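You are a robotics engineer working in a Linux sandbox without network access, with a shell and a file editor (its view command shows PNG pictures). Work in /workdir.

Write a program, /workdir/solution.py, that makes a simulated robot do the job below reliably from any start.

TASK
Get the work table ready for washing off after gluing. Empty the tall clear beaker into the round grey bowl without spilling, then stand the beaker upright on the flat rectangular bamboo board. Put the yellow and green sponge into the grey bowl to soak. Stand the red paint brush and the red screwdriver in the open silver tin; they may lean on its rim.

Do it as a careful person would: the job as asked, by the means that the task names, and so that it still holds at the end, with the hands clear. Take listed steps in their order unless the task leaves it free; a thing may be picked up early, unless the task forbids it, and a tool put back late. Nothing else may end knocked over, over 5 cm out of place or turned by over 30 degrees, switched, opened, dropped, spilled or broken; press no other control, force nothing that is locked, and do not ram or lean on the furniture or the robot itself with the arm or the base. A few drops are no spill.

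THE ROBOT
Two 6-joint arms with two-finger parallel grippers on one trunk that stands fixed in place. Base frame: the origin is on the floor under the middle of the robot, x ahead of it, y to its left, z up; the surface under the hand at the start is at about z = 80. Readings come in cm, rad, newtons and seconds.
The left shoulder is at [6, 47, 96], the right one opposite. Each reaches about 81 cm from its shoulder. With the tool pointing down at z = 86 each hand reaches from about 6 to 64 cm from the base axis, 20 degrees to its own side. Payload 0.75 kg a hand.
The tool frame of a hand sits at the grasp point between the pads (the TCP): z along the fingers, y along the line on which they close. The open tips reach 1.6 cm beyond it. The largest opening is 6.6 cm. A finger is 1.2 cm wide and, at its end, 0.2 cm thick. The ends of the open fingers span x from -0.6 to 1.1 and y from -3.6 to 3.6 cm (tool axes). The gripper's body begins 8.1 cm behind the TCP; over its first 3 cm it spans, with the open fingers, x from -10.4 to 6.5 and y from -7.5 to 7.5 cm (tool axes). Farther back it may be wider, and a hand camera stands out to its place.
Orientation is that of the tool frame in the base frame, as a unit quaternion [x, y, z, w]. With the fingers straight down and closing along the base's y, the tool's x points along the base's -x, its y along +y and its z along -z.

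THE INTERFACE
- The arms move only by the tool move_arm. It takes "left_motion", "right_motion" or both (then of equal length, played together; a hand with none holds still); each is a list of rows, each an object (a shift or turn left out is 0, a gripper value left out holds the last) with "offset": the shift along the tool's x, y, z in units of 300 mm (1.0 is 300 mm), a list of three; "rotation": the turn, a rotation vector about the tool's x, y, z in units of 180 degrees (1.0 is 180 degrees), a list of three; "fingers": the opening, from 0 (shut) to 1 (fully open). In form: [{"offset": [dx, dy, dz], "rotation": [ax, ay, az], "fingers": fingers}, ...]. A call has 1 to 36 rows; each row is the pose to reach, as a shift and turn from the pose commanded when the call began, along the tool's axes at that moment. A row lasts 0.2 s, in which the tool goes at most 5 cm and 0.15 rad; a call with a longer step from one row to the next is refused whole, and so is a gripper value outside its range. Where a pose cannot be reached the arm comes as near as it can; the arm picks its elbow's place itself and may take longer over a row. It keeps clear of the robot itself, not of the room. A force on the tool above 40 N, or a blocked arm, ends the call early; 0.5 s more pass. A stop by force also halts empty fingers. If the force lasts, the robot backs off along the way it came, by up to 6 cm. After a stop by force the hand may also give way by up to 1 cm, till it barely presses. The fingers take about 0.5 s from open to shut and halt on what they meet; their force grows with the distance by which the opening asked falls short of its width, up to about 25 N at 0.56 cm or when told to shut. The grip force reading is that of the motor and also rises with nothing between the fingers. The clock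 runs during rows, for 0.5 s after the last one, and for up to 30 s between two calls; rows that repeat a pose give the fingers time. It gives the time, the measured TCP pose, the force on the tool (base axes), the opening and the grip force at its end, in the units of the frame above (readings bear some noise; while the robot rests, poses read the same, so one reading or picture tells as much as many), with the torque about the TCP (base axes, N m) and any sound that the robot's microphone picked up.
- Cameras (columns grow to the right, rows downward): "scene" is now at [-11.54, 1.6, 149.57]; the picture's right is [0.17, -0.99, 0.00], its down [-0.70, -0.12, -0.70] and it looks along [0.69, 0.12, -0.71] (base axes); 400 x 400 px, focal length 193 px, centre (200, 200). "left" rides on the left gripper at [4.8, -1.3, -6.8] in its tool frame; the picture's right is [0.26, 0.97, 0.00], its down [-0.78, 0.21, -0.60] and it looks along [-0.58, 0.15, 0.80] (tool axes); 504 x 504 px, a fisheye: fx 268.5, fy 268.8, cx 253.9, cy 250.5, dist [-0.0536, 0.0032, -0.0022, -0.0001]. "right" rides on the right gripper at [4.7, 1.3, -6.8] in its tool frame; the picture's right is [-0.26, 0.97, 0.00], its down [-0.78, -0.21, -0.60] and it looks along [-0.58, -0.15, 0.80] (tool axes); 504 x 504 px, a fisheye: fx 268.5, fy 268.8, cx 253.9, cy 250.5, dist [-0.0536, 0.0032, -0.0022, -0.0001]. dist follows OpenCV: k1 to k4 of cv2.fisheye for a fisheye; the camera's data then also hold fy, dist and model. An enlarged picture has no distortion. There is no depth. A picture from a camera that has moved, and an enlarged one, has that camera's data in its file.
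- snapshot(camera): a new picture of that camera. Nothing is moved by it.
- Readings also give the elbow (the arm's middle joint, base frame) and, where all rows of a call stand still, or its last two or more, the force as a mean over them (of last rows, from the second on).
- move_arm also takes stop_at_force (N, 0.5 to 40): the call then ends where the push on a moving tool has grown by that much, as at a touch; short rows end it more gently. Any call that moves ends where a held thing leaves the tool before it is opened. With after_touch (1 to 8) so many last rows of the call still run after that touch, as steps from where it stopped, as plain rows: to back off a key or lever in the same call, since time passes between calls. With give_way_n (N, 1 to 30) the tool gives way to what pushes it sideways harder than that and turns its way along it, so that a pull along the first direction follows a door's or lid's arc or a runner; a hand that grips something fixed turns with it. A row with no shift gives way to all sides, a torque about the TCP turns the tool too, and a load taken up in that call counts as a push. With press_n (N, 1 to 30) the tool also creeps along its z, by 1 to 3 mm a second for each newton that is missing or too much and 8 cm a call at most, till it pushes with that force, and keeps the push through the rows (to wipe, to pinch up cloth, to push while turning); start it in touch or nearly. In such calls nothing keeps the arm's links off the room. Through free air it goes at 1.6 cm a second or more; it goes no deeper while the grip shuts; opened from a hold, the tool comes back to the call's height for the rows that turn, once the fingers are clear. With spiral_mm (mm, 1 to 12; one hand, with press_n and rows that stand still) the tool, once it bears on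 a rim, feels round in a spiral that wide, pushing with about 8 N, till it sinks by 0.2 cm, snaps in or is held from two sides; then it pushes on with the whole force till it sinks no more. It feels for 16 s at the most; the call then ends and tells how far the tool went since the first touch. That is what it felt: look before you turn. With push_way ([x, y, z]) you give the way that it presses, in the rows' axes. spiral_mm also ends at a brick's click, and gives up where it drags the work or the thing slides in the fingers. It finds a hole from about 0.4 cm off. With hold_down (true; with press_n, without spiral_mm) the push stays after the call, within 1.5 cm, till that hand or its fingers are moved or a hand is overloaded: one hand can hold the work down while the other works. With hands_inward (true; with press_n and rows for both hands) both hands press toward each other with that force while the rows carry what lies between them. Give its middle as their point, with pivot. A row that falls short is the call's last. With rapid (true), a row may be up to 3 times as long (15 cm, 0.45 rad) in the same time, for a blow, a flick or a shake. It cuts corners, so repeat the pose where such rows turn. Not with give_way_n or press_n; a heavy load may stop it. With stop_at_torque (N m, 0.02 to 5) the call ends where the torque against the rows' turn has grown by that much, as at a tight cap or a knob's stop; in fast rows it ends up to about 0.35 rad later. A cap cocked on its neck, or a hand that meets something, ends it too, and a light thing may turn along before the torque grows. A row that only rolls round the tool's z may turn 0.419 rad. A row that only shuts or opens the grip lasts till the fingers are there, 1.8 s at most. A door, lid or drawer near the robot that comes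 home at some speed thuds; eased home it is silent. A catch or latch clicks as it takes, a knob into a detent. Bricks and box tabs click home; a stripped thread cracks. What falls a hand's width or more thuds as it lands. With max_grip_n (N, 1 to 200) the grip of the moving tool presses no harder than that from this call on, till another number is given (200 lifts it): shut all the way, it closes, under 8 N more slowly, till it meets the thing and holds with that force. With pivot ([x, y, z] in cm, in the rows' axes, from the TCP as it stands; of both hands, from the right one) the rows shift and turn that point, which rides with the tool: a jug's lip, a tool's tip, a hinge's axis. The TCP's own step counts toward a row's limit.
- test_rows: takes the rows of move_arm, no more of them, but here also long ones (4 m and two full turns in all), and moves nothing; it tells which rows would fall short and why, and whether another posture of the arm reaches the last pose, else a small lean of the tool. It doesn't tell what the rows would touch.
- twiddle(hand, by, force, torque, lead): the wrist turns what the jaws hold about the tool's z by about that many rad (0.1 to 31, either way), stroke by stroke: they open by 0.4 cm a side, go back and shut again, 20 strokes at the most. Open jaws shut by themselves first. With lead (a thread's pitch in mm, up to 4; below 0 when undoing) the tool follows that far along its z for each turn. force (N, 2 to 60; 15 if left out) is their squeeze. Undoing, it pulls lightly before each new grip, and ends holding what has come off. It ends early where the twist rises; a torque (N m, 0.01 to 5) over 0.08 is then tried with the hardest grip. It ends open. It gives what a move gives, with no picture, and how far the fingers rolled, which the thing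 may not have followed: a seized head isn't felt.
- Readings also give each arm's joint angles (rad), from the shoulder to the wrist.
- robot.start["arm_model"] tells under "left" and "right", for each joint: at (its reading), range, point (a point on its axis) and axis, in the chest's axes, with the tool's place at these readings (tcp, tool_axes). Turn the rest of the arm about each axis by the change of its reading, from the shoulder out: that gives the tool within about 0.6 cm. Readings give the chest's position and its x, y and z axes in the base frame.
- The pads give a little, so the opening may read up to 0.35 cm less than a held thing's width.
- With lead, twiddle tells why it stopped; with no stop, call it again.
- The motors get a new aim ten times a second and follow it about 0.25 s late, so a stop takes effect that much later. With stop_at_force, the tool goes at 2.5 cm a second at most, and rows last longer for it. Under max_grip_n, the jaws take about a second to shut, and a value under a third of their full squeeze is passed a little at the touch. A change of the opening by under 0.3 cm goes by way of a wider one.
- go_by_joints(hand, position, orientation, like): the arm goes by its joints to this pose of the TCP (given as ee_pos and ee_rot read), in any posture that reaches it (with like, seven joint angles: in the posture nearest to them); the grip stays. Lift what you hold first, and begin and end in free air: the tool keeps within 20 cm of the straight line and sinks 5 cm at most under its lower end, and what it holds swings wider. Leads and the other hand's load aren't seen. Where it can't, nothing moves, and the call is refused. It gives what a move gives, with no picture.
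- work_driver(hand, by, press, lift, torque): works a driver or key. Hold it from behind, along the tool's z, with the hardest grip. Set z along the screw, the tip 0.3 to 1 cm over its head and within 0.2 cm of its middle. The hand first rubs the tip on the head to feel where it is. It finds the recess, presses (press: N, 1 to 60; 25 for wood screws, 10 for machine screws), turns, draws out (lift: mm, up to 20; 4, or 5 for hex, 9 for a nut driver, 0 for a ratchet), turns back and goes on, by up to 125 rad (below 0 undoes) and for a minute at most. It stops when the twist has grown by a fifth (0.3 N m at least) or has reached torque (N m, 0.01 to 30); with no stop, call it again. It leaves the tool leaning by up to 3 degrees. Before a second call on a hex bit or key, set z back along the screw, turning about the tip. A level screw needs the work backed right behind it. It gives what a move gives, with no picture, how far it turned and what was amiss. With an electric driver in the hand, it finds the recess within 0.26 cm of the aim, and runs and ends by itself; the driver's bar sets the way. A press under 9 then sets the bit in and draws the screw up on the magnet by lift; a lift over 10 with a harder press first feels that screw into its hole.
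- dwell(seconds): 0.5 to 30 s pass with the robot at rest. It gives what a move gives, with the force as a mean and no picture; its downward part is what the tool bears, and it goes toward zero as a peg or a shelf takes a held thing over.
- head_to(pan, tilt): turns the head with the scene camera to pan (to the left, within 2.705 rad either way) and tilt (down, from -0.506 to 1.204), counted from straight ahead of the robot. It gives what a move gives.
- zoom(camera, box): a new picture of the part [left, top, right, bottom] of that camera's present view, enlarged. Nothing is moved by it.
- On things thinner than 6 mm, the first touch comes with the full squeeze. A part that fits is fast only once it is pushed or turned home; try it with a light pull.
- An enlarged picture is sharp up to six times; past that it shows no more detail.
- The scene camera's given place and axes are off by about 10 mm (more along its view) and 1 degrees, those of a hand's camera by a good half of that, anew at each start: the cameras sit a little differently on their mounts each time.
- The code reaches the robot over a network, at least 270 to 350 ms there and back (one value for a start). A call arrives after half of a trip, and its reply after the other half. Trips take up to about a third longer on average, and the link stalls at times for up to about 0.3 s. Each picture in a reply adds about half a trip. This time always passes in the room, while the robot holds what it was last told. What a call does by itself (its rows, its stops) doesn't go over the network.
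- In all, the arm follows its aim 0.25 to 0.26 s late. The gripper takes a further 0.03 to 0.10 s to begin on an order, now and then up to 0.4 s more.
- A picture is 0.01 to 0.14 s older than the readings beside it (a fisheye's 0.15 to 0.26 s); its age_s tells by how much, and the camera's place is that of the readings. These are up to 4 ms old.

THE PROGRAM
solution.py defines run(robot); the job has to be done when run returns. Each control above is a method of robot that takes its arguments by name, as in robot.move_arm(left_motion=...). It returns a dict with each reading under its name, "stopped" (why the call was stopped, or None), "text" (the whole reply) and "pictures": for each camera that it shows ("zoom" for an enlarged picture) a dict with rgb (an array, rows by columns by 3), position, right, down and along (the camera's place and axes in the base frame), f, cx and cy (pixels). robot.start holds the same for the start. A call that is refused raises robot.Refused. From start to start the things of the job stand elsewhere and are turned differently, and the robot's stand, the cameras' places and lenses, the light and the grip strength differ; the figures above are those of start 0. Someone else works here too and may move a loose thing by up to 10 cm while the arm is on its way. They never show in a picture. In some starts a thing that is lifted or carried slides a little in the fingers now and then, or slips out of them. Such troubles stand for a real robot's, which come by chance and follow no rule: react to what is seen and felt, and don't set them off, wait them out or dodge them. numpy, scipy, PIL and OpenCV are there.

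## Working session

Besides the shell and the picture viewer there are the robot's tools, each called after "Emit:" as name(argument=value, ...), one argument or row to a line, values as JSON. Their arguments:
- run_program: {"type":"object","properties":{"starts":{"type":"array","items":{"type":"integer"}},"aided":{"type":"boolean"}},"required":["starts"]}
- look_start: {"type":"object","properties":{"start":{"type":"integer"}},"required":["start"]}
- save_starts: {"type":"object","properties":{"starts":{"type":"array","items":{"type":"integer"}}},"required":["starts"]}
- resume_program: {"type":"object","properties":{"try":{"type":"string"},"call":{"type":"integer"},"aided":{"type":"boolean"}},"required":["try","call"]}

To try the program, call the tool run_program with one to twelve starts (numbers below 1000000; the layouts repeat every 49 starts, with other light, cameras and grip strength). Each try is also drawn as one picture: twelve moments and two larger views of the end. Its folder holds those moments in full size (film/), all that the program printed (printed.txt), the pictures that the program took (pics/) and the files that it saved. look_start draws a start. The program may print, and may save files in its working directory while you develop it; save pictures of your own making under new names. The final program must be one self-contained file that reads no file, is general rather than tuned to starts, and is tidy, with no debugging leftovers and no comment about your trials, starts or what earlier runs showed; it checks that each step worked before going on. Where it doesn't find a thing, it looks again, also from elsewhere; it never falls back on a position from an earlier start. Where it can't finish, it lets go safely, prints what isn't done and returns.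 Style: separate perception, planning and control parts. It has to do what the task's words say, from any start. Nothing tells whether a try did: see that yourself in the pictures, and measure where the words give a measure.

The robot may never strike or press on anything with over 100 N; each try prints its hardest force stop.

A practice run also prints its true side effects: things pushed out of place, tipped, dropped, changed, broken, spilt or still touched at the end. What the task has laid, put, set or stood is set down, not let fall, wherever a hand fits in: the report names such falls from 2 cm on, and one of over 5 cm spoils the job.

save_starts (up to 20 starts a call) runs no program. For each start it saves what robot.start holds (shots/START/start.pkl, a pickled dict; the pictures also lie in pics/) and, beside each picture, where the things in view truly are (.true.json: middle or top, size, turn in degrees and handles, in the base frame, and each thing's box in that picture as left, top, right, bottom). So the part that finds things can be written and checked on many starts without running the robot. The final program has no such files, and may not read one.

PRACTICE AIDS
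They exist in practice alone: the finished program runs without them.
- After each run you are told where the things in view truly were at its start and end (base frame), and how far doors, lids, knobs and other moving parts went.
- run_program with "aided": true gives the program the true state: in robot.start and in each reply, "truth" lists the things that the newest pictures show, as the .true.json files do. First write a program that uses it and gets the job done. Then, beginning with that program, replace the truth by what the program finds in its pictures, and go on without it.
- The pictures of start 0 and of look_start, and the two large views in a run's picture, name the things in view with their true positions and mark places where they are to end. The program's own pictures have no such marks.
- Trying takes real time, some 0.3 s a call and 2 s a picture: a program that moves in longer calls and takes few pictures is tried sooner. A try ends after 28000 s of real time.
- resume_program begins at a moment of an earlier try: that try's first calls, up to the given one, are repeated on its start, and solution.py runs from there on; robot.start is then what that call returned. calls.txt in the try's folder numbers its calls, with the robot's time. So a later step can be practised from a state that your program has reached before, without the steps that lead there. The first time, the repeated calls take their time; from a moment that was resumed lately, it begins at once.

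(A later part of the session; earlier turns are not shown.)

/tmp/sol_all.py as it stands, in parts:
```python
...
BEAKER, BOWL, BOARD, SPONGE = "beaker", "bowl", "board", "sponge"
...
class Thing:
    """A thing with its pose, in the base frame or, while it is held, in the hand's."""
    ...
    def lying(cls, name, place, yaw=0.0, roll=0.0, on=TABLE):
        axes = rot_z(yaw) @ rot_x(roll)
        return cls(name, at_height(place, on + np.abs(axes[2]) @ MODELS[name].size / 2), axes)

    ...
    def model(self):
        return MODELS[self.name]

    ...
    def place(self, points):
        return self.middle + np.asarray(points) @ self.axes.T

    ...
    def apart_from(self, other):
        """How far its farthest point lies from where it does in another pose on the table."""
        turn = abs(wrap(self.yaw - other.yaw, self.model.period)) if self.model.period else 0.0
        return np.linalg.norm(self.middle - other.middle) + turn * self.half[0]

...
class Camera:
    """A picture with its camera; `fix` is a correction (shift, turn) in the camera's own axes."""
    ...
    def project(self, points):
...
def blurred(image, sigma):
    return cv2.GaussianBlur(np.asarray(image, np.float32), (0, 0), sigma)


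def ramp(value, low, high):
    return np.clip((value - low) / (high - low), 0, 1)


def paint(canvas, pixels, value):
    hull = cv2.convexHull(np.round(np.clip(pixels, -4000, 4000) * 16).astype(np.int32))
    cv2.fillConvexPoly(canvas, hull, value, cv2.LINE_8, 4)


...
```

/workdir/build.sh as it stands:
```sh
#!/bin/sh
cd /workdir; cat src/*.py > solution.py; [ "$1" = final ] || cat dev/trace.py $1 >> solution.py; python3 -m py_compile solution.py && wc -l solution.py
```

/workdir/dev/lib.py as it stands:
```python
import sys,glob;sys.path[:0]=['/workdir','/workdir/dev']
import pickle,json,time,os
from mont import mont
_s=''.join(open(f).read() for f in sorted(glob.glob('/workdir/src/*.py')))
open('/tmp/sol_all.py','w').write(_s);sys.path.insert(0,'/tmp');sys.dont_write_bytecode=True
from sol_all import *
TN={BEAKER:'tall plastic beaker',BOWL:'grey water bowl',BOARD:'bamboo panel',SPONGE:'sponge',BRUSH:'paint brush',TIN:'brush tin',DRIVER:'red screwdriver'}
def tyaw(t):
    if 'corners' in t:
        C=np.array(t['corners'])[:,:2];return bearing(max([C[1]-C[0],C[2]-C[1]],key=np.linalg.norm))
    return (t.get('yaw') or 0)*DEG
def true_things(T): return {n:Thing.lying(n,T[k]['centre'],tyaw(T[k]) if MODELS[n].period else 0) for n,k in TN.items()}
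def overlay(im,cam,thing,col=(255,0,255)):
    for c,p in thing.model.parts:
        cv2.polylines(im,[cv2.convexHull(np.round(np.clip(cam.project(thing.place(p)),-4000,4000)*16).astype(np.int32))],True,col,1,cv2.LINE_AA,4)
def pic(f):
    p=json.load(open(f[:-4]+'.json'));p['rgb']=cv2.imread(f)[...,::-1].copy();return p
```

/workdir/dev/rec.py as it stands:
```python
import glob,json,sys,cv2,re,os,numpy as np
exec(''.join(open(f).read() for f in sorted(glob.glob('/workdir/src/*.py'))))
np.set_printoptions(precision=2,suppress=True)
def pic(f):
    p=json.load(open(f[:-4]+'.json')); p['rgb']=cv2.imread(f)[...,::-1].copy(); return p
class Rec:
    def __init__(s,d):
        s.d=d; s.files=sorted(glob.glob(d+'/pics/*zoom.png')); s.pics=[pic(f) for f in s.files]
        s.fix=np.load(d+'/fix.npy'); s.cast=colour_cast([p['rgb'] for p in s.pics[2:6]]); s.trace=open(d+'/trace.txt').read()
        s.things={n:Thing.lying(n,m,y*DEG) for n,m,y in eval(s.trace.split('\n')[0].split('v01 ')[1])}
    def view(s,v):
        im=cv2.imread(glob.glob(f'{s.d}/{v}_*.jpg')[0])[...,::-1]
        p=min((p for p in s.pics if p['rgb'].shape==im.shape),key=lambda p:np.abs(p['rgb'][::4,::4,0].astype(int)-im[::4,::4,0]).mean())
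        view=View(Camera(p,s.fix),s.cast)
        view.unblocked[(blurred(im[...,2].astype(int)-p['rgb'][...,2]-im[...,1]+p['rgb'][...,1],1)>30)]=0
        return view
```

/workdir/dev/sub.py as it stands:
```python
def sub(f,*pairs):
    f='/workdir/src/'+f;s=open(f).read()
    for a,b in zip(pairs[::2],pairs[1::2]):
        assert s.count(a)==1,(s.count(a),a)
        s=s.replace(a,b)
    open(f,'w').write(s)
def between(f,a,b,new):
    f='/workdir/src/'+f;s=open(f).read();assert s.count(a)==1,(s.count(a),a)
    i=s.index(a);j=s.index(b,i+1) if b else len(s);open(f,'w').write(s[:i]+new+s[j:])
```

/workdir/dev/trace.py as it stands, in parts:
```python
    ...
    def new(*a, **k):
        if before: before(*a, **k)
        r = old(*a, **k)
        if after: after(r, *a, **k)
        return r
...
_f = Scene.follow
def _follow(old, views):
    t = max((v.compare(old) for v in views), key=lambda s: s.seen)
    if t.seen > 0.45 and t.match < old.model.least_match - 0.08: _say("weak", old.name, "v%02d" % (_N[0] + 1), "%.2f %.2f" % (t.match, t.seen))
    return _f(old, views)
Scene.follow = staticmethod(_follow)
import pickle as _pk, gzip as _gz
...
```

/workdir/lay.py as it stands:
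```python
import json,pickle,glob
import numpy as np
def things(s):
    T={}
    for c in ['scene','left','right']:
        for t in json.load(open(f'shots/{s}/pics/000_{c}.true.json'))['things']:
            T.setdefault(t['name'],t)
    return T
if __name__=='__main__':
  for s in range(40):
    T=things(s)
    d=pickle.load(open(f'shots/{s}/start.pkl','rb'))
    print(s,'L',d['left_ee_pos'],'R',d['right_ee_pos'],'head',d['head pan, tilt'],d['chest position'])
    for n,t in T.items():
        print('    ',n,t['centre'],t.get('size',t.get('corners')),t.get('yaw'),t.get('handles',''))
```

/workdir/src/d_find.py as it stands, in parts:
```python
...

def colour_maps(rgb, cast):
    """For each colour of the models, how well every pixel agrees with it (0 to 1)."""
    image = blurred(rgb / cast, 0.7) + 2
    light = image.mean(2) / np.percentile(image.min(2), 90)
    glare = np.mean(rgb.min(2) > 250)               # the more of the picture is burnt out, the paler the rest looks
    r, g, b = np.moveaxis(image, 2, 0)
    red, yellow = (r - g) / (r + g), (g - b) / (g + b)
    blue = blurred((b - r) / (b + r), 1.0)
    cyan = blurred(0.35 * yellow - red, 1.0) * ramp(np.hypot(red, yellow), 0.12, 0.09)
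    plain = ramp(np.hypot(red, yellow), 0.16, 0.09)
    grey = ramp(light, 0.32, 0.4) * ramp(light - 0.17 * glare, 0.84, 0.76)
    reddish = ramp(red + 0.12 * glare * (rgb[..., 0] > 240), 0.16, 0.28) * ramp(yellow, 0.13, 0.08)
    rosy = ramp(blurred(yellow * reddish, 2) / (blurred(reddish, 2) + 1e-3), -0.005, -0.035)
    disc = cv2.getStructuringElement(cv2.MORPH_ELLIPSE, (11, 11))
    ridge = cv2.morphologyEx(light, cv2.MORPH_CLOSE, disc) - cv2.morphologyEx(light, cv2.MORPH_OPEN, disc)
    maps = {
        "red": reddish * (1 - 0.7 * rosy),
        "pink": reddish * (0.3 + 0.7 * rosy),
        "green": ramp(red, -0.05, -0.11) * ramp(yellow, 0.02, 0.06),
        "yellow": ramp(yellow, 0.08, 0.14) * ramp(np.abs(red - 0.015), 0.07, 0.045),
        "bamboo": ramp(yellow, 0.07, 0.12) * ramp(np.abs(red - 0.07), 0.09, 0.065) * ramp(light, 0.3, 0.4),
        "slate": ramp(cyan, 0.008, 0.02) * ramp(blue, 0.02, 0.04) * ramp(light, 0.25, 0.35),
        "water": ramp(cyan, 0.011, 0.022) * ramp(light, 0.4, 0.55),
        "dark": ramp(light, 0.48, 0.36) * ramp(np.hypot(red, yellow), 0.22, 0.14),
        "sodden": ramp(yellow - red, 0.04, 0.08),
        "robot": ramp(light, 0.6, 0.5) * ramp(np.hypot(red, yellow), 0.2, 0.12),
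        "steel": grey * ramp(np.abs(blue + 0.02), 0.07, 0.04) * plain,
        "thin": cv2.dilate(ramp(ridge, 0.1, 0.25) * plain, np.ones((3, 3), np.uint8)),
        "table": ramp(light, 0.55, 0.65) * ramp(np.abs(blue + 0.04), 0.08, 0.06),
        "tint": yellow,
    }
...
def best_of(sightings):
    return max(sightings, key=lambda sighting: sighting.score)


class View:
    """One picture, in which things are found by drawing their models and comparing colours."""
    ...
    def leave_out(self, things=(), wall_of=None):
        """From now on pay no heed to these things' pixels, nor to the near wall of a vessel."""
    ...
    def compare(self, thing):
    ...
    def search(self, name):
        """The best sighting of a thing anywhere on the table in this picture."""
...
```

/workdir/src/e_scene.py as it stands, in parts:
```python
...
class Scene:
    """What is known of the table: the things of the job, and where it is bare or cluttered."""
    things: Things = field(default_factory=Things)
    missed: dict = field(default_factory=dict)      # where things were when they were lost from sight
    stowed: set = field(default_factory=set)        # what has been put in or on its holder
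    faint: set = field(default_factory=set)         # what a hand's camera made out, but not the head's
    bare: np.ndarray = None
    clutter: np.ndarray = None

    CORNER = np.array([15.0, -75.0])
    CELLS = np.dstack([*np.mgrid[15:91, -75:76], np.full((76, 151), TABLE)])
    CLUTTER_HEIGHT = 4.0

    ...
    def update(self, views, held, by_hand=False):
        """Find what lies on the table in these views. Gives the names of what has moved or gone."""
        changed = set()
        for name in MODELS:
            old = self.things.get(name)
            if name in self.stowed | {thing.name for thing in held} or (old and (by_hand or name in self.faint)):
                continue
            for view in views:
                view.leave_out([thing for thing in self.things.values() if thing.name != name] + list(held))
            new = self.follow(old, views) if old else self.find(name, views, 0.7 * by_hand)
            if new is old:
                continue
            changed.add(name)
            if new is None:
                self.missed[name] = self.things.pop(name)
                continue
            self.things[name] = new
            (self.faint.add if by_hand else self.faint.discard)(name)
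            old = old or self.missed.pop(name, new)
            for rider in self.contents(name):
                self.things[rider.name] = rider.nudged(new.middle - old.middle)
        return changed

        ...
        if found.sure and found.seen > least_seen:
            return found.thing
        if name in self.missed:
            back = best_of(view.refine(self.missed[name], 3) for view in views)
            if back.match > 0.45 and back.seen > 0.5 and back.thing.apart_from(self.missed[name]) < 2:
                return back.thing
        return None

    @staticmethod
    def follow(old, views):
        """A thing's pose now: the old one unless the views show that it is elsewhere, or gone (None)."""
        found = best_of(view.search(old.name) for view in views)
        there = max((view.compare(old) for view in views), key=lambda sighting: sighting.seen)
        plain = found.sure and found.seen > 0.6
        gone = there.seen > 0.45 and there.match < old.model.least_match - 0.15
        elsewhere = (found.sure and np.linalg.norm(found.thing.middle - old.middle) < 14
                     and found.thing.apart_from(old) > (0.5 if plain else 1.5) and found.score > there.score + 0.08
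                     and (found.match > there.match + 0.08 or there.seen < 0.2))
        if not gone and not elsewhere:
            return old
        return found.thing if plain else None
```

View /workdir/pics/a.png

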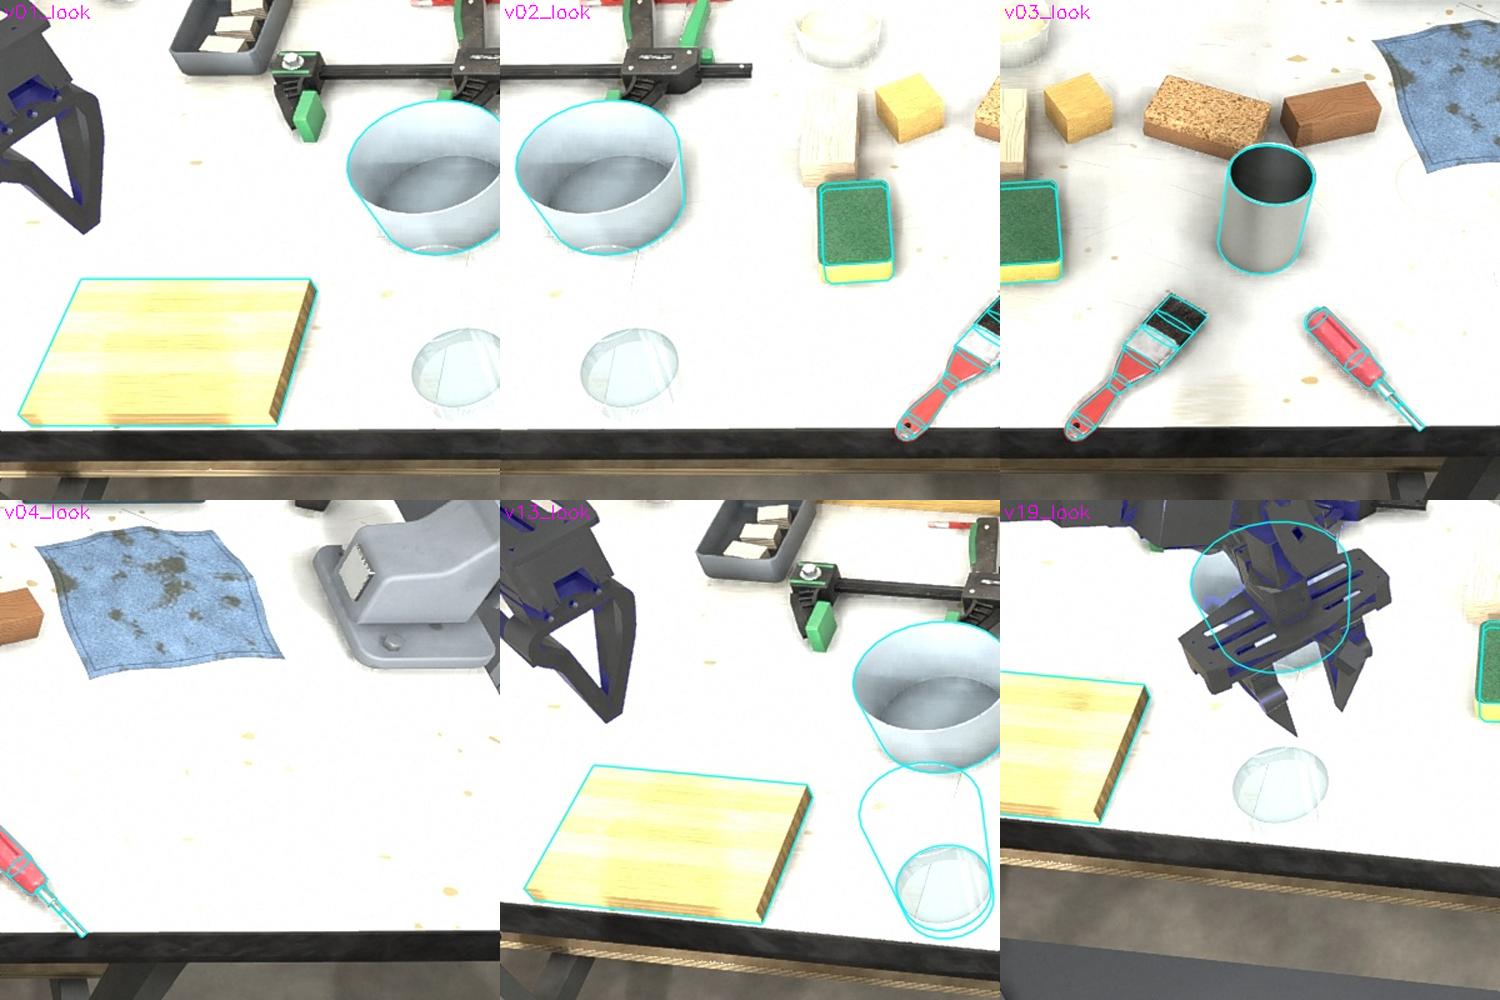

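```bash
cd /workdir/dev; cat > t30.py <<'EOF'
from rec import *
r=Rec('../runs/049_start2044'); print(r.cast)
b=Thing.lying(BEAKER,(34.6,24.9))
ims=[]
for v in ('v02','v13','v19'):
    V=r.view(v); s=V.compare(b); print(v,s.match,s.seen, 'glare',np.mean(V.camera.rgb.min(2)>250))
    m=np.zeros_like(V.unblocked); paint(m,V.camera.project(b.place(b.model.parts[0][1])),1)
    px=V.camera.rgb[m>0]; print(np.percentile(px,[10,30,50,70,90],axis=0))
    ims.append(np.vstack([V.camera.rgb[...,::-1],np.dstack([V.colours['water']*255]*3).astype(np.uint8)]))
cv2.imwrite('../pics/a.png',np.hstack(ims))
EOF
python3 t30.py; cat t5.py; ls
```

```text
[1.01 1.01 0.98]
v02 0.4910103319749952 0.9999999848834993 glare 0.537875
[[214. 230. 227.]
 [232. 246. 242.]
 [242. 254. 253.]
 [245. 255. 255.]
 [252. 255. 255.]]
v13 0.4814534159833933 0.9999999845072234 glare 0.41319375
[[214. 229. 227.]
 [232. 246. 242.]
 [242. 254. 253.]
 [245. 255. 255.]
 [252. 255. 255.]]
v19 0.36689315817218154 0.9999999845072234 glare 0.38510625
[[218.  234.5 232. ]
 [237.  251.  247. ]
 [246.  254.  254. ]
 [249.  255.  255. ]
 [253.  255.  255. ]]
from lib import *
from lay import things
np.set_printoptions(precision=1,suppress=True,linewidth=150)
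arms=[ArmModel('left'),ArmModel('right')]
def scene_of(T):
    S=Scene(dict(T));bx=T[BOWL].middle[0];X=S.CELLS[...,0]
    S.clutter=(X>bx+2)|(X<bx-24);S.bare=~S.clutter
    for t in T.values(): S.bare&=t.distance(S.CELLS)>1
    return S
def sp(p): return max(p.arm.span(*p.arm.pose(q)) for q in p.postures)
def lean(p): 
    R=p.arm.pose(p.postures[-1])[1];return '%s(%d,%d)%.1f s%.1f'%(p.arm.side[0],round(np.arcsin(R[2,0])/DEG),round(np.arcsin(R[2,1])/DEG),p.cost,sp(p))
def sim(S):
    P=Planner(S,arms);out=[]
    for n,use in((BEAKER,P.pour_and_stand),(SPONGE,P.into_bowl),(BRUSH,P.into_tin),(DRIVER,P.into_tin)):
        t0=time.time();p=P.fetch(S.things[n],use)
        while p and (p.hauls or not use(p.arm,p.load)):
            if p.hauls:
                d=at_height(p.goal[0]-p.arm.pose(p.postures[-2])[0],0);S.things[n]=S.things[n].nudged(d);out.append('HAUL '+lean(p)+str(d[:2]))
            else:
                r=P.onto_table(p.arm,p.load,use);S.things[n]=p.load.in_room(*p.arm.pose(r.postures[-1]));out.append('RELOC '+lean(p)+str(S.things[n].middle[:2]))
            p=P.fetch(S.things[n],use)
        if not p: out.append(n+' FAIL');continue
        old=S.things.pop(n);S.bare|=(old.distance(S.CELLS)<=4)&~S.clutter
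        u=use(p.arm,p.load);P.route(p.arm,p.postures[0],u.postures[0],2,p.load)
        if n==BEAKER: u=P.onto_board(p.arm,p.load)
        S.things[n]=p.load.in_room(*p.arm.pose(u.postures[-1]))
        if n==BRUSH:
            S.stowed.add(n)
            b=S.things[n];tip=b.place([8.25,0,0]);R=tipped(bearing(tip-p.arm.shoulder),8*DEG);S.things[n]=Thing(n,tip+R@(b.middle-tip),R@b.axes)
        out.append('' if p.cost<2 else lean(p)+'>%.1f s%.1f'%(u.cost,sp(u))+(' %ds'%(time.time()-t0) if time.time()-t0>2 else ''))
    return out
if __name__=='__main__':
  for s in list(map(int,sys.argv[1:])) or range(49):
    try: T=true_things(things(s))
    except KeyError as e: print(s,'no truth',e);continue
    print(s,' | '.join(sim(scene_of(T))),flush=True)
arm2.py
base.py
cal.py
data.py
dry_sponge.py
e1.py
e2.py
e3.py
e4.py
e5.py
e6.py
exp_anchor.py
exp_drag.py
exp_expo.py
exp_shape.py
exp_slip.py
exp_slip2.py
exp_sponge.py
exp_stick.py
expo.py
handerr.py
joint.py
kin.py
lib.py
only_sponge.py
only_tools.py
rec.py
seq.py
sub.py
t1.py
t10.py
t11.py
t12.py
t13.py
t2.py
t20.py
t21.py
t22.py
t23.py
t3.py
t30.py
t4.py
t5.py
t6.py
t7.py
t8.py
t9.py
trace.py
vis.py
x_one.py
```

View /workdir/pics/a.png

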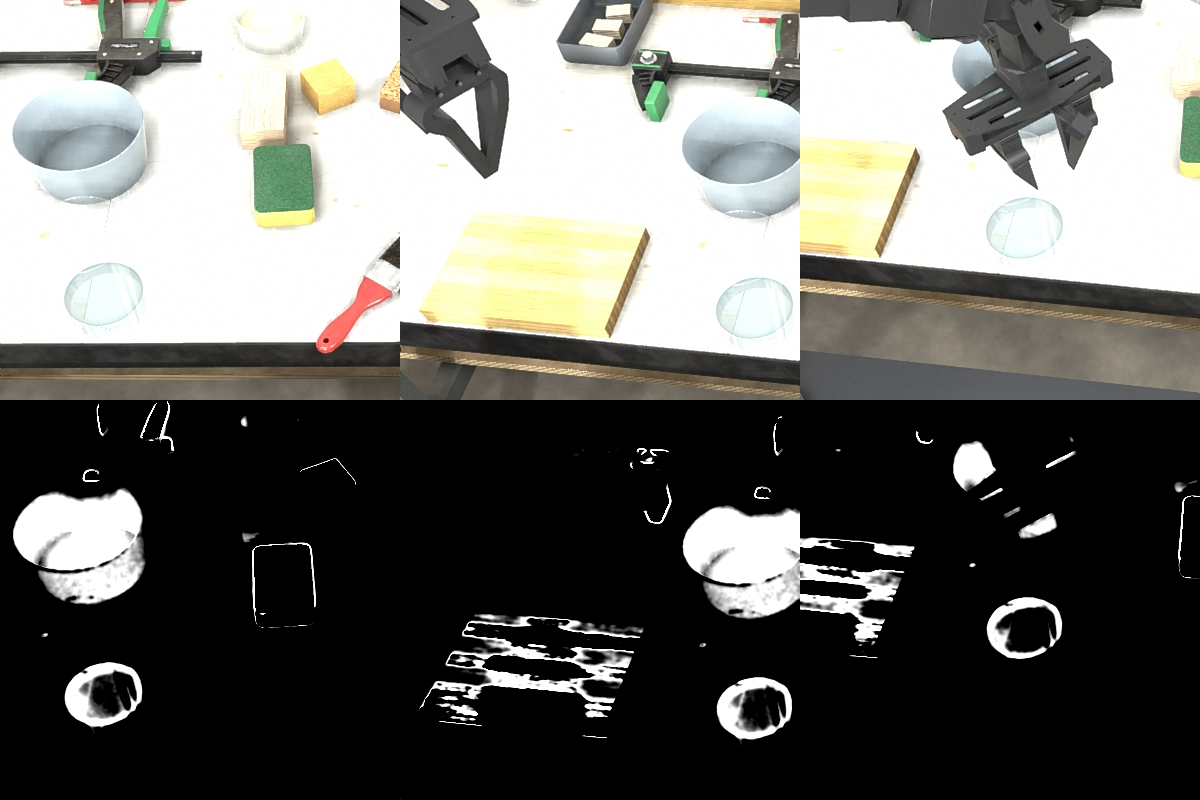

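```bash
cd /workdir; cp -r src /tmp/src_backup_3; cd dev; python3 - <<'EOF'
from sub import *
sub('d_find.py','''def colour_maps(rgb, cast):''','''def filled_in(shown, burnt):
    """A colour's map, with those burnt-out pixels counted in that it surrounds."""
    patches = cv2.morphologyEx((shown > 0.5).view(np.uint8), cv2.MORPH_CLOSE, np.ones((5, 5), np.uint8))
    cv2.fillPoly(patches, cv2.findContours(patches, cv2.RETR_EXTERNAL, cv2.CHAIN_APPROX_SIMPLE)[0], 1)
    return np.maximum(shown, patches * burnt)


def colour_maps(rgb, cast):''',
'''"water": ramp(cyan, 0.011, 0.022) * ramp(light, 0.4, 0.55),''','''"water": filled_in(ramp(cyan, 0.011, 0.022) * ramp(light, 0.4, 0.55), rgb.min(2) > 235),''')
sub('e_scene.py','''    stowed: set = field''','''    doubted: list = field(default_factory=list)     # what was lost from sight but had not moved, once for each time
    stowed: set = field''',
'''            old = old or self.missed.pop(name, new)
''','''            if name in self.missed and new.apart_from(self.missed[name]) < 1:
                self.doubted.append(name)
            old = old or self.missed.pop(name, new)
''',
'''    @staticmethod
    def follow(old, views):''','''    def follow(self, old, views):''',
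'''        gone = there.seen > 0.45 and there.match < old.model.least_match - 0.15
''','''        gone = there.seen > 0.45 and there.match < (old.model.least_match - 0.15) * 0.6 ** self.doubted.count(old.name)
''')
EOF
sed -i 's/^def _follow(old, views):/def _follow(s, old, views):/; s/return _f(old, views)/return _f(s, old, views)/; s/^Scene.follow = staticmethod(_follow)/Scene.follow = _follow/' trace.py; python3 t30.py | grep ^v; python3 - <<'EOF'
from rec import *
print(filled_in(np.zeros((10,10)),np.ones((10,10),bool)).sum())
EOF
cat expo.py; cat t23.py | head -30
```

```text
v02 0.8619021993879646 0.9999999848834993 glare 0.537875
v13 0.8618114272548971 0.9999999845072234 glare 0.41319375
v19 0.389190409189652 0.9999999845072234 glare 0.38510625
0.0
import glob,cv2,numpy as np,pickle,sys
sys.path.insert(0,'/workdir/dev')
src=''.join(open(f).read() for f in sorted(glob.glob('/workdir/src/*.py'))); exec(src)
rows=[]
for d in glob.glob('shots/*'):
    st=pickle.load(open(d+'/start.pkl','rb')); c=Camera(st['pictures']['scene'])
    P=np.array([(x,y,80.) for x in range(38,58,1) for y in range(-30,45,1)])
    v=sample(c.rgb,c.project(P)).astype(float)
    v=v[v.min(1)>np.percentile(v.min(1),50)]
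    o=[]
    for h in ('left','right'):
        im=st['pictures'][h]['rgb'][150:350,150:350]; o.append(np.percentile(im.max(2),75))
    rows.append((np.median(v.max(1)),int(d[6:]),np.median(v,0),o))
rows.sort(key=lambda r:-r[0])
print(len(rows)); 
for r in rows[:16]+rows[-6:]: print(r)
print(np.percentile([r[0] for r in rows],[1,10,50,90,99]))
h=sorted([(x,r[1],i) for r in rows for i,x in enumerate(r[3])]); print([(int(a),b,c) for a,b,c in h[-16:]+h[:4]])
import glob,re,sys,numpy as np
def P(l):
    m=re.search(r"\[(.*?)\] err \[(.*?)\] F \[(.*?)\] w (\S+) (\S+) sp (\S+)",l); f=lambda s:list(map(float,s.split()))
    return dict(z=f(m[1])[2],lag=f(m[2])[2],F=f(m[3])[2],w=float(m[4]),sp=float(m[6]))
rows=[]
for f in sorted(glob.glob('runs/0*/trace.txt')):
    if f[5:8]<sys.argv[1]: continue
    L=[l for l in open(f) if l.startswith(('  m','PICK'))]
    for i,l in enumerate(L):
        if l.startswith('PICK'): n=l[5]
        if 'ease_off<touch_down<pick_up' in l:
            a=[P(x) for x in L[i-4:i+2]]
            rows.append((a[4]['sp'],f[5:8]+f[14:-10],n,'lag',*['%.2f'%x['lag'] for x in a[:5]],'F',*['%d'%x['F'] for x in a],'w',a[5]['w'],'STOP' if 'STOP' in L[i+1] else ''))
for r in sorted(rows)[::int(sys.argv[2])]: print(*r)
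```

```bash
cd /workdir/dev; python3 - <<'EOF'
from sub import *
between('d_find.py','def filled_in(','def colour_maps(','''def filled_in(shown, burnt):
    """A colour's map, with those burnt-out pixels counted in that its patches surround."""
    patches = (shown > 0.5).astype(np.uint8)
    for outline in cv2.findContours(patches, cv2.RETR_EXTERNAL, cv2.CHAIN_APPROX_SIMPLE)[0]:
        paint(patches, outline[:, 0], 1)
    return np.maximum(shown, patches * burnt)


''')
sub('d_find.py','rgb.min(2) > 235','rgb[..., 1] > 250')
EOF
python3 t30.py | grep ^v; grep -n -A8 "def filled_in" ../src/d_find.py; cat > t31.py <<'EOF'
from rec import *
import sys
new=filled_in
for d in sorted(glob.glob('../runs/0[34]*_start*')):
    try: r=Rec(d)
    except Exception as e: continue
    g=np.mean(r.pics[3]['rgb'][...,1]>250)
    if g<0.02 or BOWL not in r.things: continue
    out=[]
    for f in (lambda a,b:a,new):
        filled_in=f
        views=[View(Camera(p,r.fix),r.cast) for p in r.pics[2:5]]
        for v in views: v.leave_out([t for t in r.things.values() if t.name!=BEAKER])
        s=best_of(v.search(BEAKER) for v in views); out.append((round(float(s.match),2),s.thing and s.thing.middle[:2].round(2)))
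    print(d[8:],'%.2f'%g,out,flush=True)
EOF
timeout 500 python3 t31.py
```

```text
v02 0.8577637626601278 0.9999999848834993 glare 0.537875
v13 0.8590707832148643 0.9999999845072234 glare 0.41319375
v19 0.8482894216634267 0.9999999845072234 glare 0.38510625
15:def filled_in(shown, burnt):
16-    """A colour's map, with those burnt-out pixels counted in that its patches surround."""
17-    patches = (shown > 0.5).astype(np.uint8)
18-    for outline in cv2.findContours(patches, cv2.RETR_EXTERNAL, cv2.CHAIN_APPROX_SIMPLE)[0]:
19-        paint(patches, outline[:, 0], 1)
20-    return np.maximum(shown, patches * burnt)
21-
22-
23-def colour_maps(rgb, cast):
036_start1013 0.02 [(0.84, array([41.45, 23.  ])), (0.84, array([41.45, 23.  ]))]
036_start1060 0.07 [(0.79, array([44.32, 30.37])), (0.79, array([44.32, 30.37]))]
036_start1098 0.16 [(0.78, array([46.12, 21.58])), (0.78, array([46.12, 21.58]))]
036_start41 0.12 [(0.84, array([36.68, 18.47])), (0.84, array([36.68, 18.47]))]
041_start1098 0.16 [(0.82, array([46.15, 21.55])), (0.82, array([46.15, 21.55]))]
042_start1013 0.02 [(0.84, array([41.3, 23. ])), (0.84, array([41.3, 23. ]))]
044_start2038 0.07 [(0.89, array([34.35, 16.34])), (0.89, array([34.35, 16.34]))]
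044_start2043 0.08 [(0.85, array([39.07,  1.07])), (0.85, array([39.07,  1.07]))]
048_start2038 0.07 [(0.89, array([34.34, 16.35])), (0.89, array([34.34, 16.35]))]
048_start2043 0.08 [(0.85, array([39.1,  1.1])), (0.85, array([39.1,  1.1]))]
049_start2038 0.07 [(0.89, array([34.35, 16.34])), (0.89, array([34.35, 16.34]))]
049_start2044 0.61 [(0.86, array([34.9, 25.1])), (0.86, array([34.9, 25.1]))]
049_start2049 0.16 [(0.59, array([ 32.26, -14.14])), (0.59, array([ 32.26, -14.14]))]
```

```bash
cd /workdir/dev; sed -i 's/^import sys/import sys,rec/; s/        filled_in=f/        rec.filled_in=f/; s/if g<0.02 or BOWL not in r.things/if g<0.02/' t31.py; timeout 500 python3 t31.py; head -3 ../runs/049_start2049/trace.txt | cut -c1-400; head -3 ../runs/049_start312/trace.txt | cut -c1-400; ls ../runs/049_start2049/pics | head -20; ls ../runs/049_start312/pics | head
```

```text
036_start1013 0.02 [(0.83, array([41.45, 23.  ])), (0.84, array([41.45, 23.  ]))]
036_start1060 0.07 [(0.79, array([44.32, 30.37])), (0.79, array([44.32, 30.37]))]
036_start1098 0.16 [(0.78, array([46.12, 21.58])), (0.78, array([46.12, 21.58]))]
036_start41 0.12 [(0.84, array([36.68, 18.47])), (0.84, array([36.68, 18.47]))]
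041_start1098 0.16 [(0.82, array([46.18, 21.58])), (0.82, array([46.15, 21.55]))]
041_start312 0.71 [(0.62, array([56.26, 28.98])), (0.62, array([56.42, 29.14]))]
042_start1013 0.02 [(0.83, array([41.3, 23. ])), (0.84, array([41.3, 23. ]))]
042_start312 0.71 [(0.48, array([56.53, 25.91])), (0.49, array([56.74, 25.26]))]
043_start312 0.71 [(0.51, array([56.7 , 25.37])), (0.51, array([56.74, 25.38]))]
044_start2038 0.07 [(0.89, array([34.35, 16.34])), (0.89, array([34.35, 16.34]))]
044_start2043 0.08 [(0.85, array([39.07,  1.07])), (0.85, array([39.07,  1.07]))]
044_start312 0.71 [(0.48, array([56.54, 25.88])), (0.49, array([56.74, 25.26]))]
048_start2038 0.07 [(0.89, array([34.34, 16.35])), (0.89, array([34.34, 16.35]))]
048_start2043 0.08 [(0.85, array([39.1,  1.1])), (0.85, array([39.1,  1.1]))]
048_start312 0.71 [(0.48, array([56.46, 25.86])), (0.49, array([56.74, 25.26]))]
049_start2038 0.07 [(0.89, array([34.35, 16.34])), (0.89, array([34.35, 16.34]))]
049_start2044 0.61 [(0.53, array([34.64, 24.9 ])), (0.86, array([34.9, 25.1]))]
049_start2049 0.16 [(0.82, array([37.53, 20.88])), (0.59, array([ 32.26, -14.14]))]
049_start312 0.71 [(0.5, array([56.61, 25.35])), (0.51, array([56.71, 25.24]))]
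look look<survey<get_ready v01 [('beaker', [37.5, 20.9, 86.0], 0), ('screwdriver', [37.9, -37.6, 81.1], -128), ('bowl', [55.0, 25.0, 83.0], 0), ('sponge', [46.9, 4.3, 81.6], 142), ('tin', [51.2, -16.5, 84.2], 0), ('paint brush', [39.8, -19.0, 80.6], 83), ('board', [45.9, 44.9, 81.0], -174)]
PICK beaker left cost 0.0 lean [-0. -0.]
  m l 14.4 move<travel<pick_up [ 40.5  17.9 100.5] err [ 0.01 -0.31 -0.02] F [-12.  10.  -3.] w 4.0 0.1 sp 51.4   
look look<survey<get_ready v01 [('screwdriver', [45.9, -25.7, 81.1], 101), ('sponge', [40.6, 4.5, 81.6], 47), ('tin', [53.1, -11.4, 84.2], 0), ('paint brush', [36.3, -4.9, 80.6], -3)]
look look<survey<search_by_head v05 
look look<survey<search_by_head v09 
000_left.json
000_left.png
000_right.json
000_right.png
000_scene.json
000_scene.png
005_scene.json
005_scene.png
006_zoom.json
006_zoom.png
007_zoom.json
007_zoom.png
008_zoom.json
008_zoom.png
009_zoom.json
009_zoom.png
010_zoom.json
010_zoom.png
011_zoom.json
011_zoom.png
000_left.json
000_left.png
000_right.json
000_right.png
000_scene.json
000_scene.png
005_scene.json
005_scene.png
006_zoom.json
006_zoom.png
```

```bash
cd /workdir/dev; cat > t32.py <<'EOF'
from rec import *
import rec
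new=filled_in
cols=[]
for d,i in (('049_start2049',2),('049_start2049',3),('049_start312',3)):
    r=Rec('../runs/'+d); print(r.cast); ims=[r.pics[i]['rgb'][...,::-1]]
    for f in (lambda a,b:a,new):
        rec.filled_in=f
        ims.append(np.dstack([View(Camera(r.pics[i],r.fix),r.cast).colours['water']*255]*3).astype(np.uint8))
    cols.append(np.hstack(ims))
cv2.imwrite('../pics/a.png',np.vstack(cols))
EOF
python3 t32.py
```

```text
[1.06 1.01 0.93]
[1.06 1.01 0.93]
[1. 1. 1.]
```

View /workdir/pics/a.png

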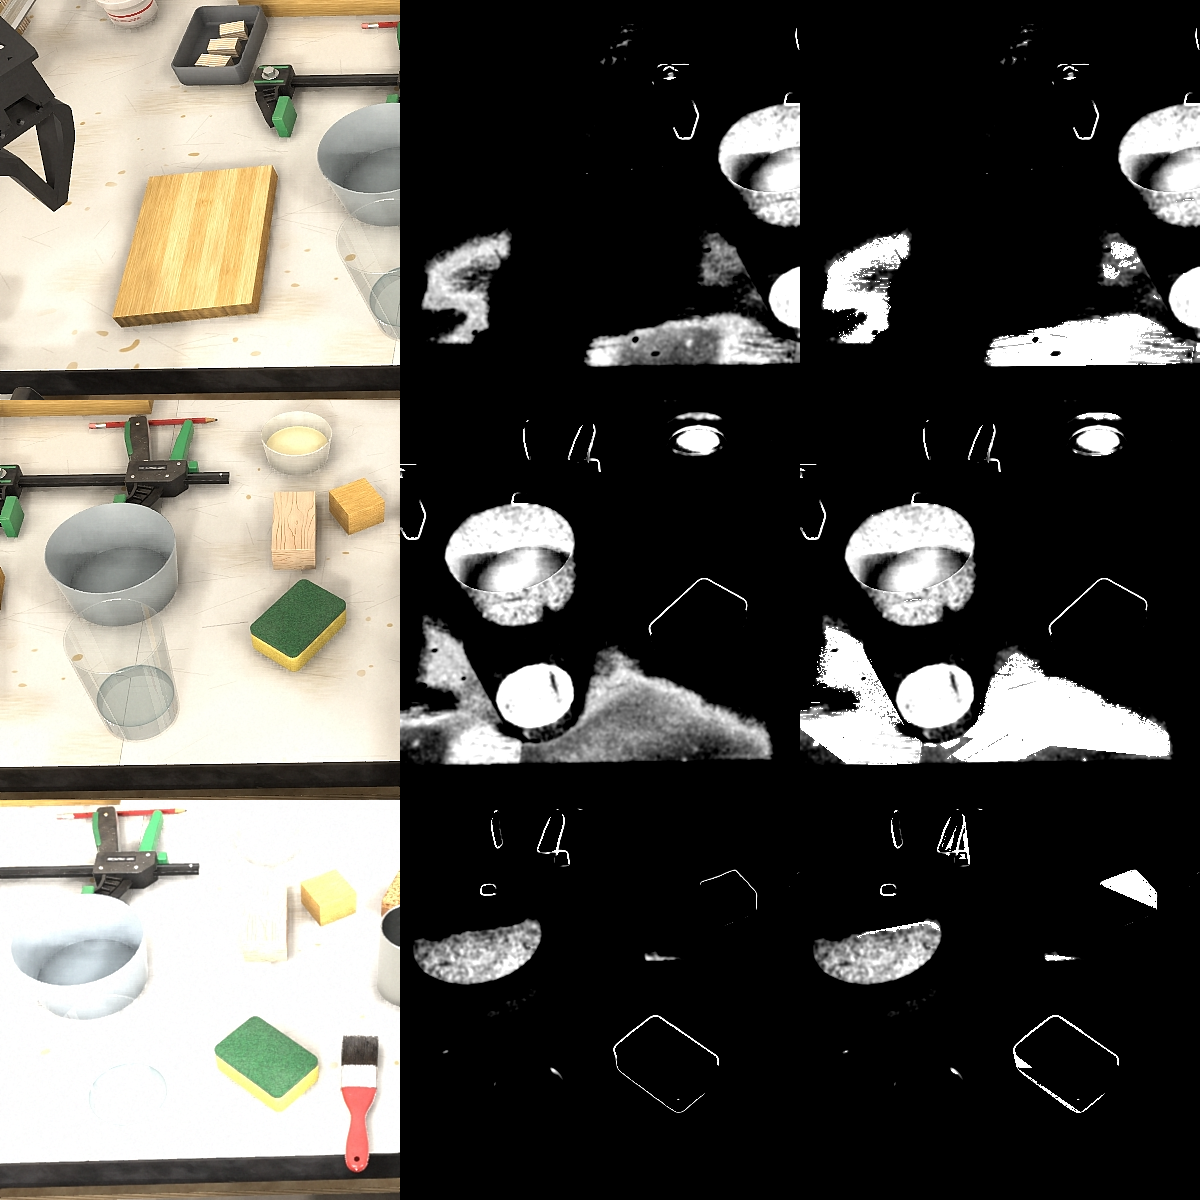

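```bash
cd /workdir/dev; python3 - <<'EOF'
from sub import *
sub('d_find.py','''"water": filled_in(ramp(cyan, 0.011, 0.022) * ramp(light, 0.4, 0.55), rgb[..., 1] > 250),''','''"water": filled_in(water, rgb[..., 1] > 250),''',
'''    plain = ramp(''','''    water = ramp(cyan, 0.011, 0.022) * ramp(light, 0.4, 0.55) * ramp(blurred(rgb[..., 0], 1.0), 252, 248)
    plain = ramp(''')
EOF
python3 t32.py; python3 t30.py | grep ^v; python3 t32.py; timeout 500 python3 t31.py
```

```text
[1.06 1.01 0.93]
[1.06 1.01 0.93]
[1. 1. 1.]
v02 0.8577637626601278 0.9999999848834993 glare 0.537875
v13 0.8590707832148643 0.9999999845072234 glare 0.41319375
v19 0.8482894216634267 0.9999999845072234 glare 0.38510625
[1.06 1.01 0.93]
[1.06 1.01 0.93]
[1. 1. 1.]
036_start1013 0.02 [(0.83, array([41.45, 23.  ])), (0.84, array([41.45, 23.  ]))]
036_start1060 0.07 [(0.8, array([44.18, 30.31])), (0.8, array([44.18, 30.31]))]
036_start1098 0.16 [(0.78, array([46.12, 21.58])), (0.78, array([46.12, 21.58]))]
036_start41 0.12 [(0.85, array([36.69, 18.47])), (0.85, array([36.69, 18.47]))]
041_start1098 0.16 [(0.82, array([46.18, 21.58])), (0.82, array([46.15, 21.55]))]
041_start312 0.71 [(0.62, array([56.26, 28.98])), (0.62, array([56.42, 29.14]))]
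042_start1013 0.02 [(0.83, array([41.3, 23. ])), (0.84, array([41.3, 23. ]))]
042_start312 0.71 [(0.48, array([56.53, 25.91])), (0.49, array([56.74, 25.26]))]
043_start312 0.71 [(0.51, array([56.7 , 25.37])), (0.51, array([56.74, 25.38]))]
044_start2038 0.07 [(0.89, array([34.35, 16.34])), (0.89, array([34.35, 16.34]))]
044_start2043 0.08 [(0.85, array([39.07,  1.07])), (0.85, array([39.07,  1.07]))]
044_start312 0.71 [(0.48, array([56.54, 25.88])), (0.49, array([56.74, 25.26]))]
048_start2038 0.07 [(0.89, array([34.34, 16.35])), (0.89, array([34.34, 16.35]))]
048_start2043 0.08 [(0.85, array([39.1,  1.1])), (0.85, array([39.1,  1.1]))]
048_start312 0.71 [(0.48, array([56.46, 25.86])), (0.49, array([56.74, 25.26]))]
049_start2038 0.07 [(0.89, array([34.35, 16.34])), (0.89, array([34.35, 16.34]))]
049_start2044 0.61 [(0.53, array([34.64, 24.9 ])), (0.86, array([34.9, 25.1]))]
049_start2049 0.16 [(0.88, array([37.25, 20.78])), (0.88, array([37.32, 20.82]))]
049_start312 0.71 [(0.5, array([56.61, 25.35])), (0.51, array([56.71, 25.24]))]
```

View /workdir/pics/a.png

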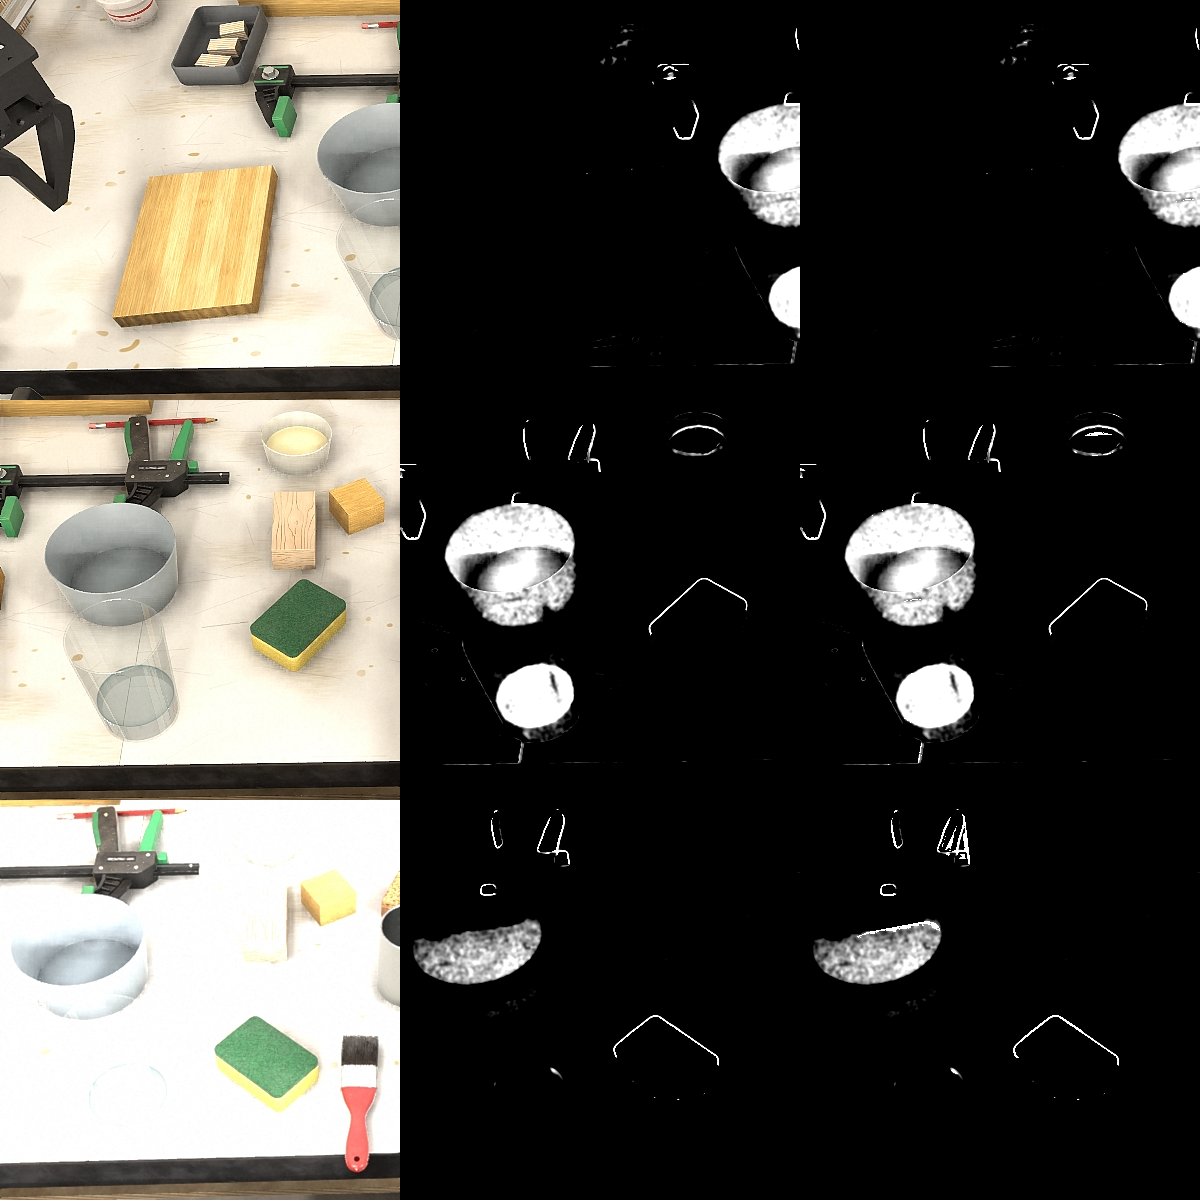

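```bash
cd /workdir/dev; python3 - <<'EOF'
from sub import *
sub('d_find.py','''"water": filled_in(water, rgb[..., 1] > 250),''','''"water": filled_in(ramp(cyan, 0.011, 0.022) * ramp(light, 0.4, 0.55), rgb[..., 1] > 250),''',
'''    water = ramp(cyan, 0.011, 0.022) * ramp(light, 0.4, 0.55) * ramp(blurred(rgb[..., 0], 1.0), 252, 248)
''','''    cyan *= ramp(blurred(rgb[..., 0], 1.0), 252, 248)       # where red is burnt out, white looks cyan
''')
EOF
cd ..; ./build.sh
```

```text
1877 solution.py
```

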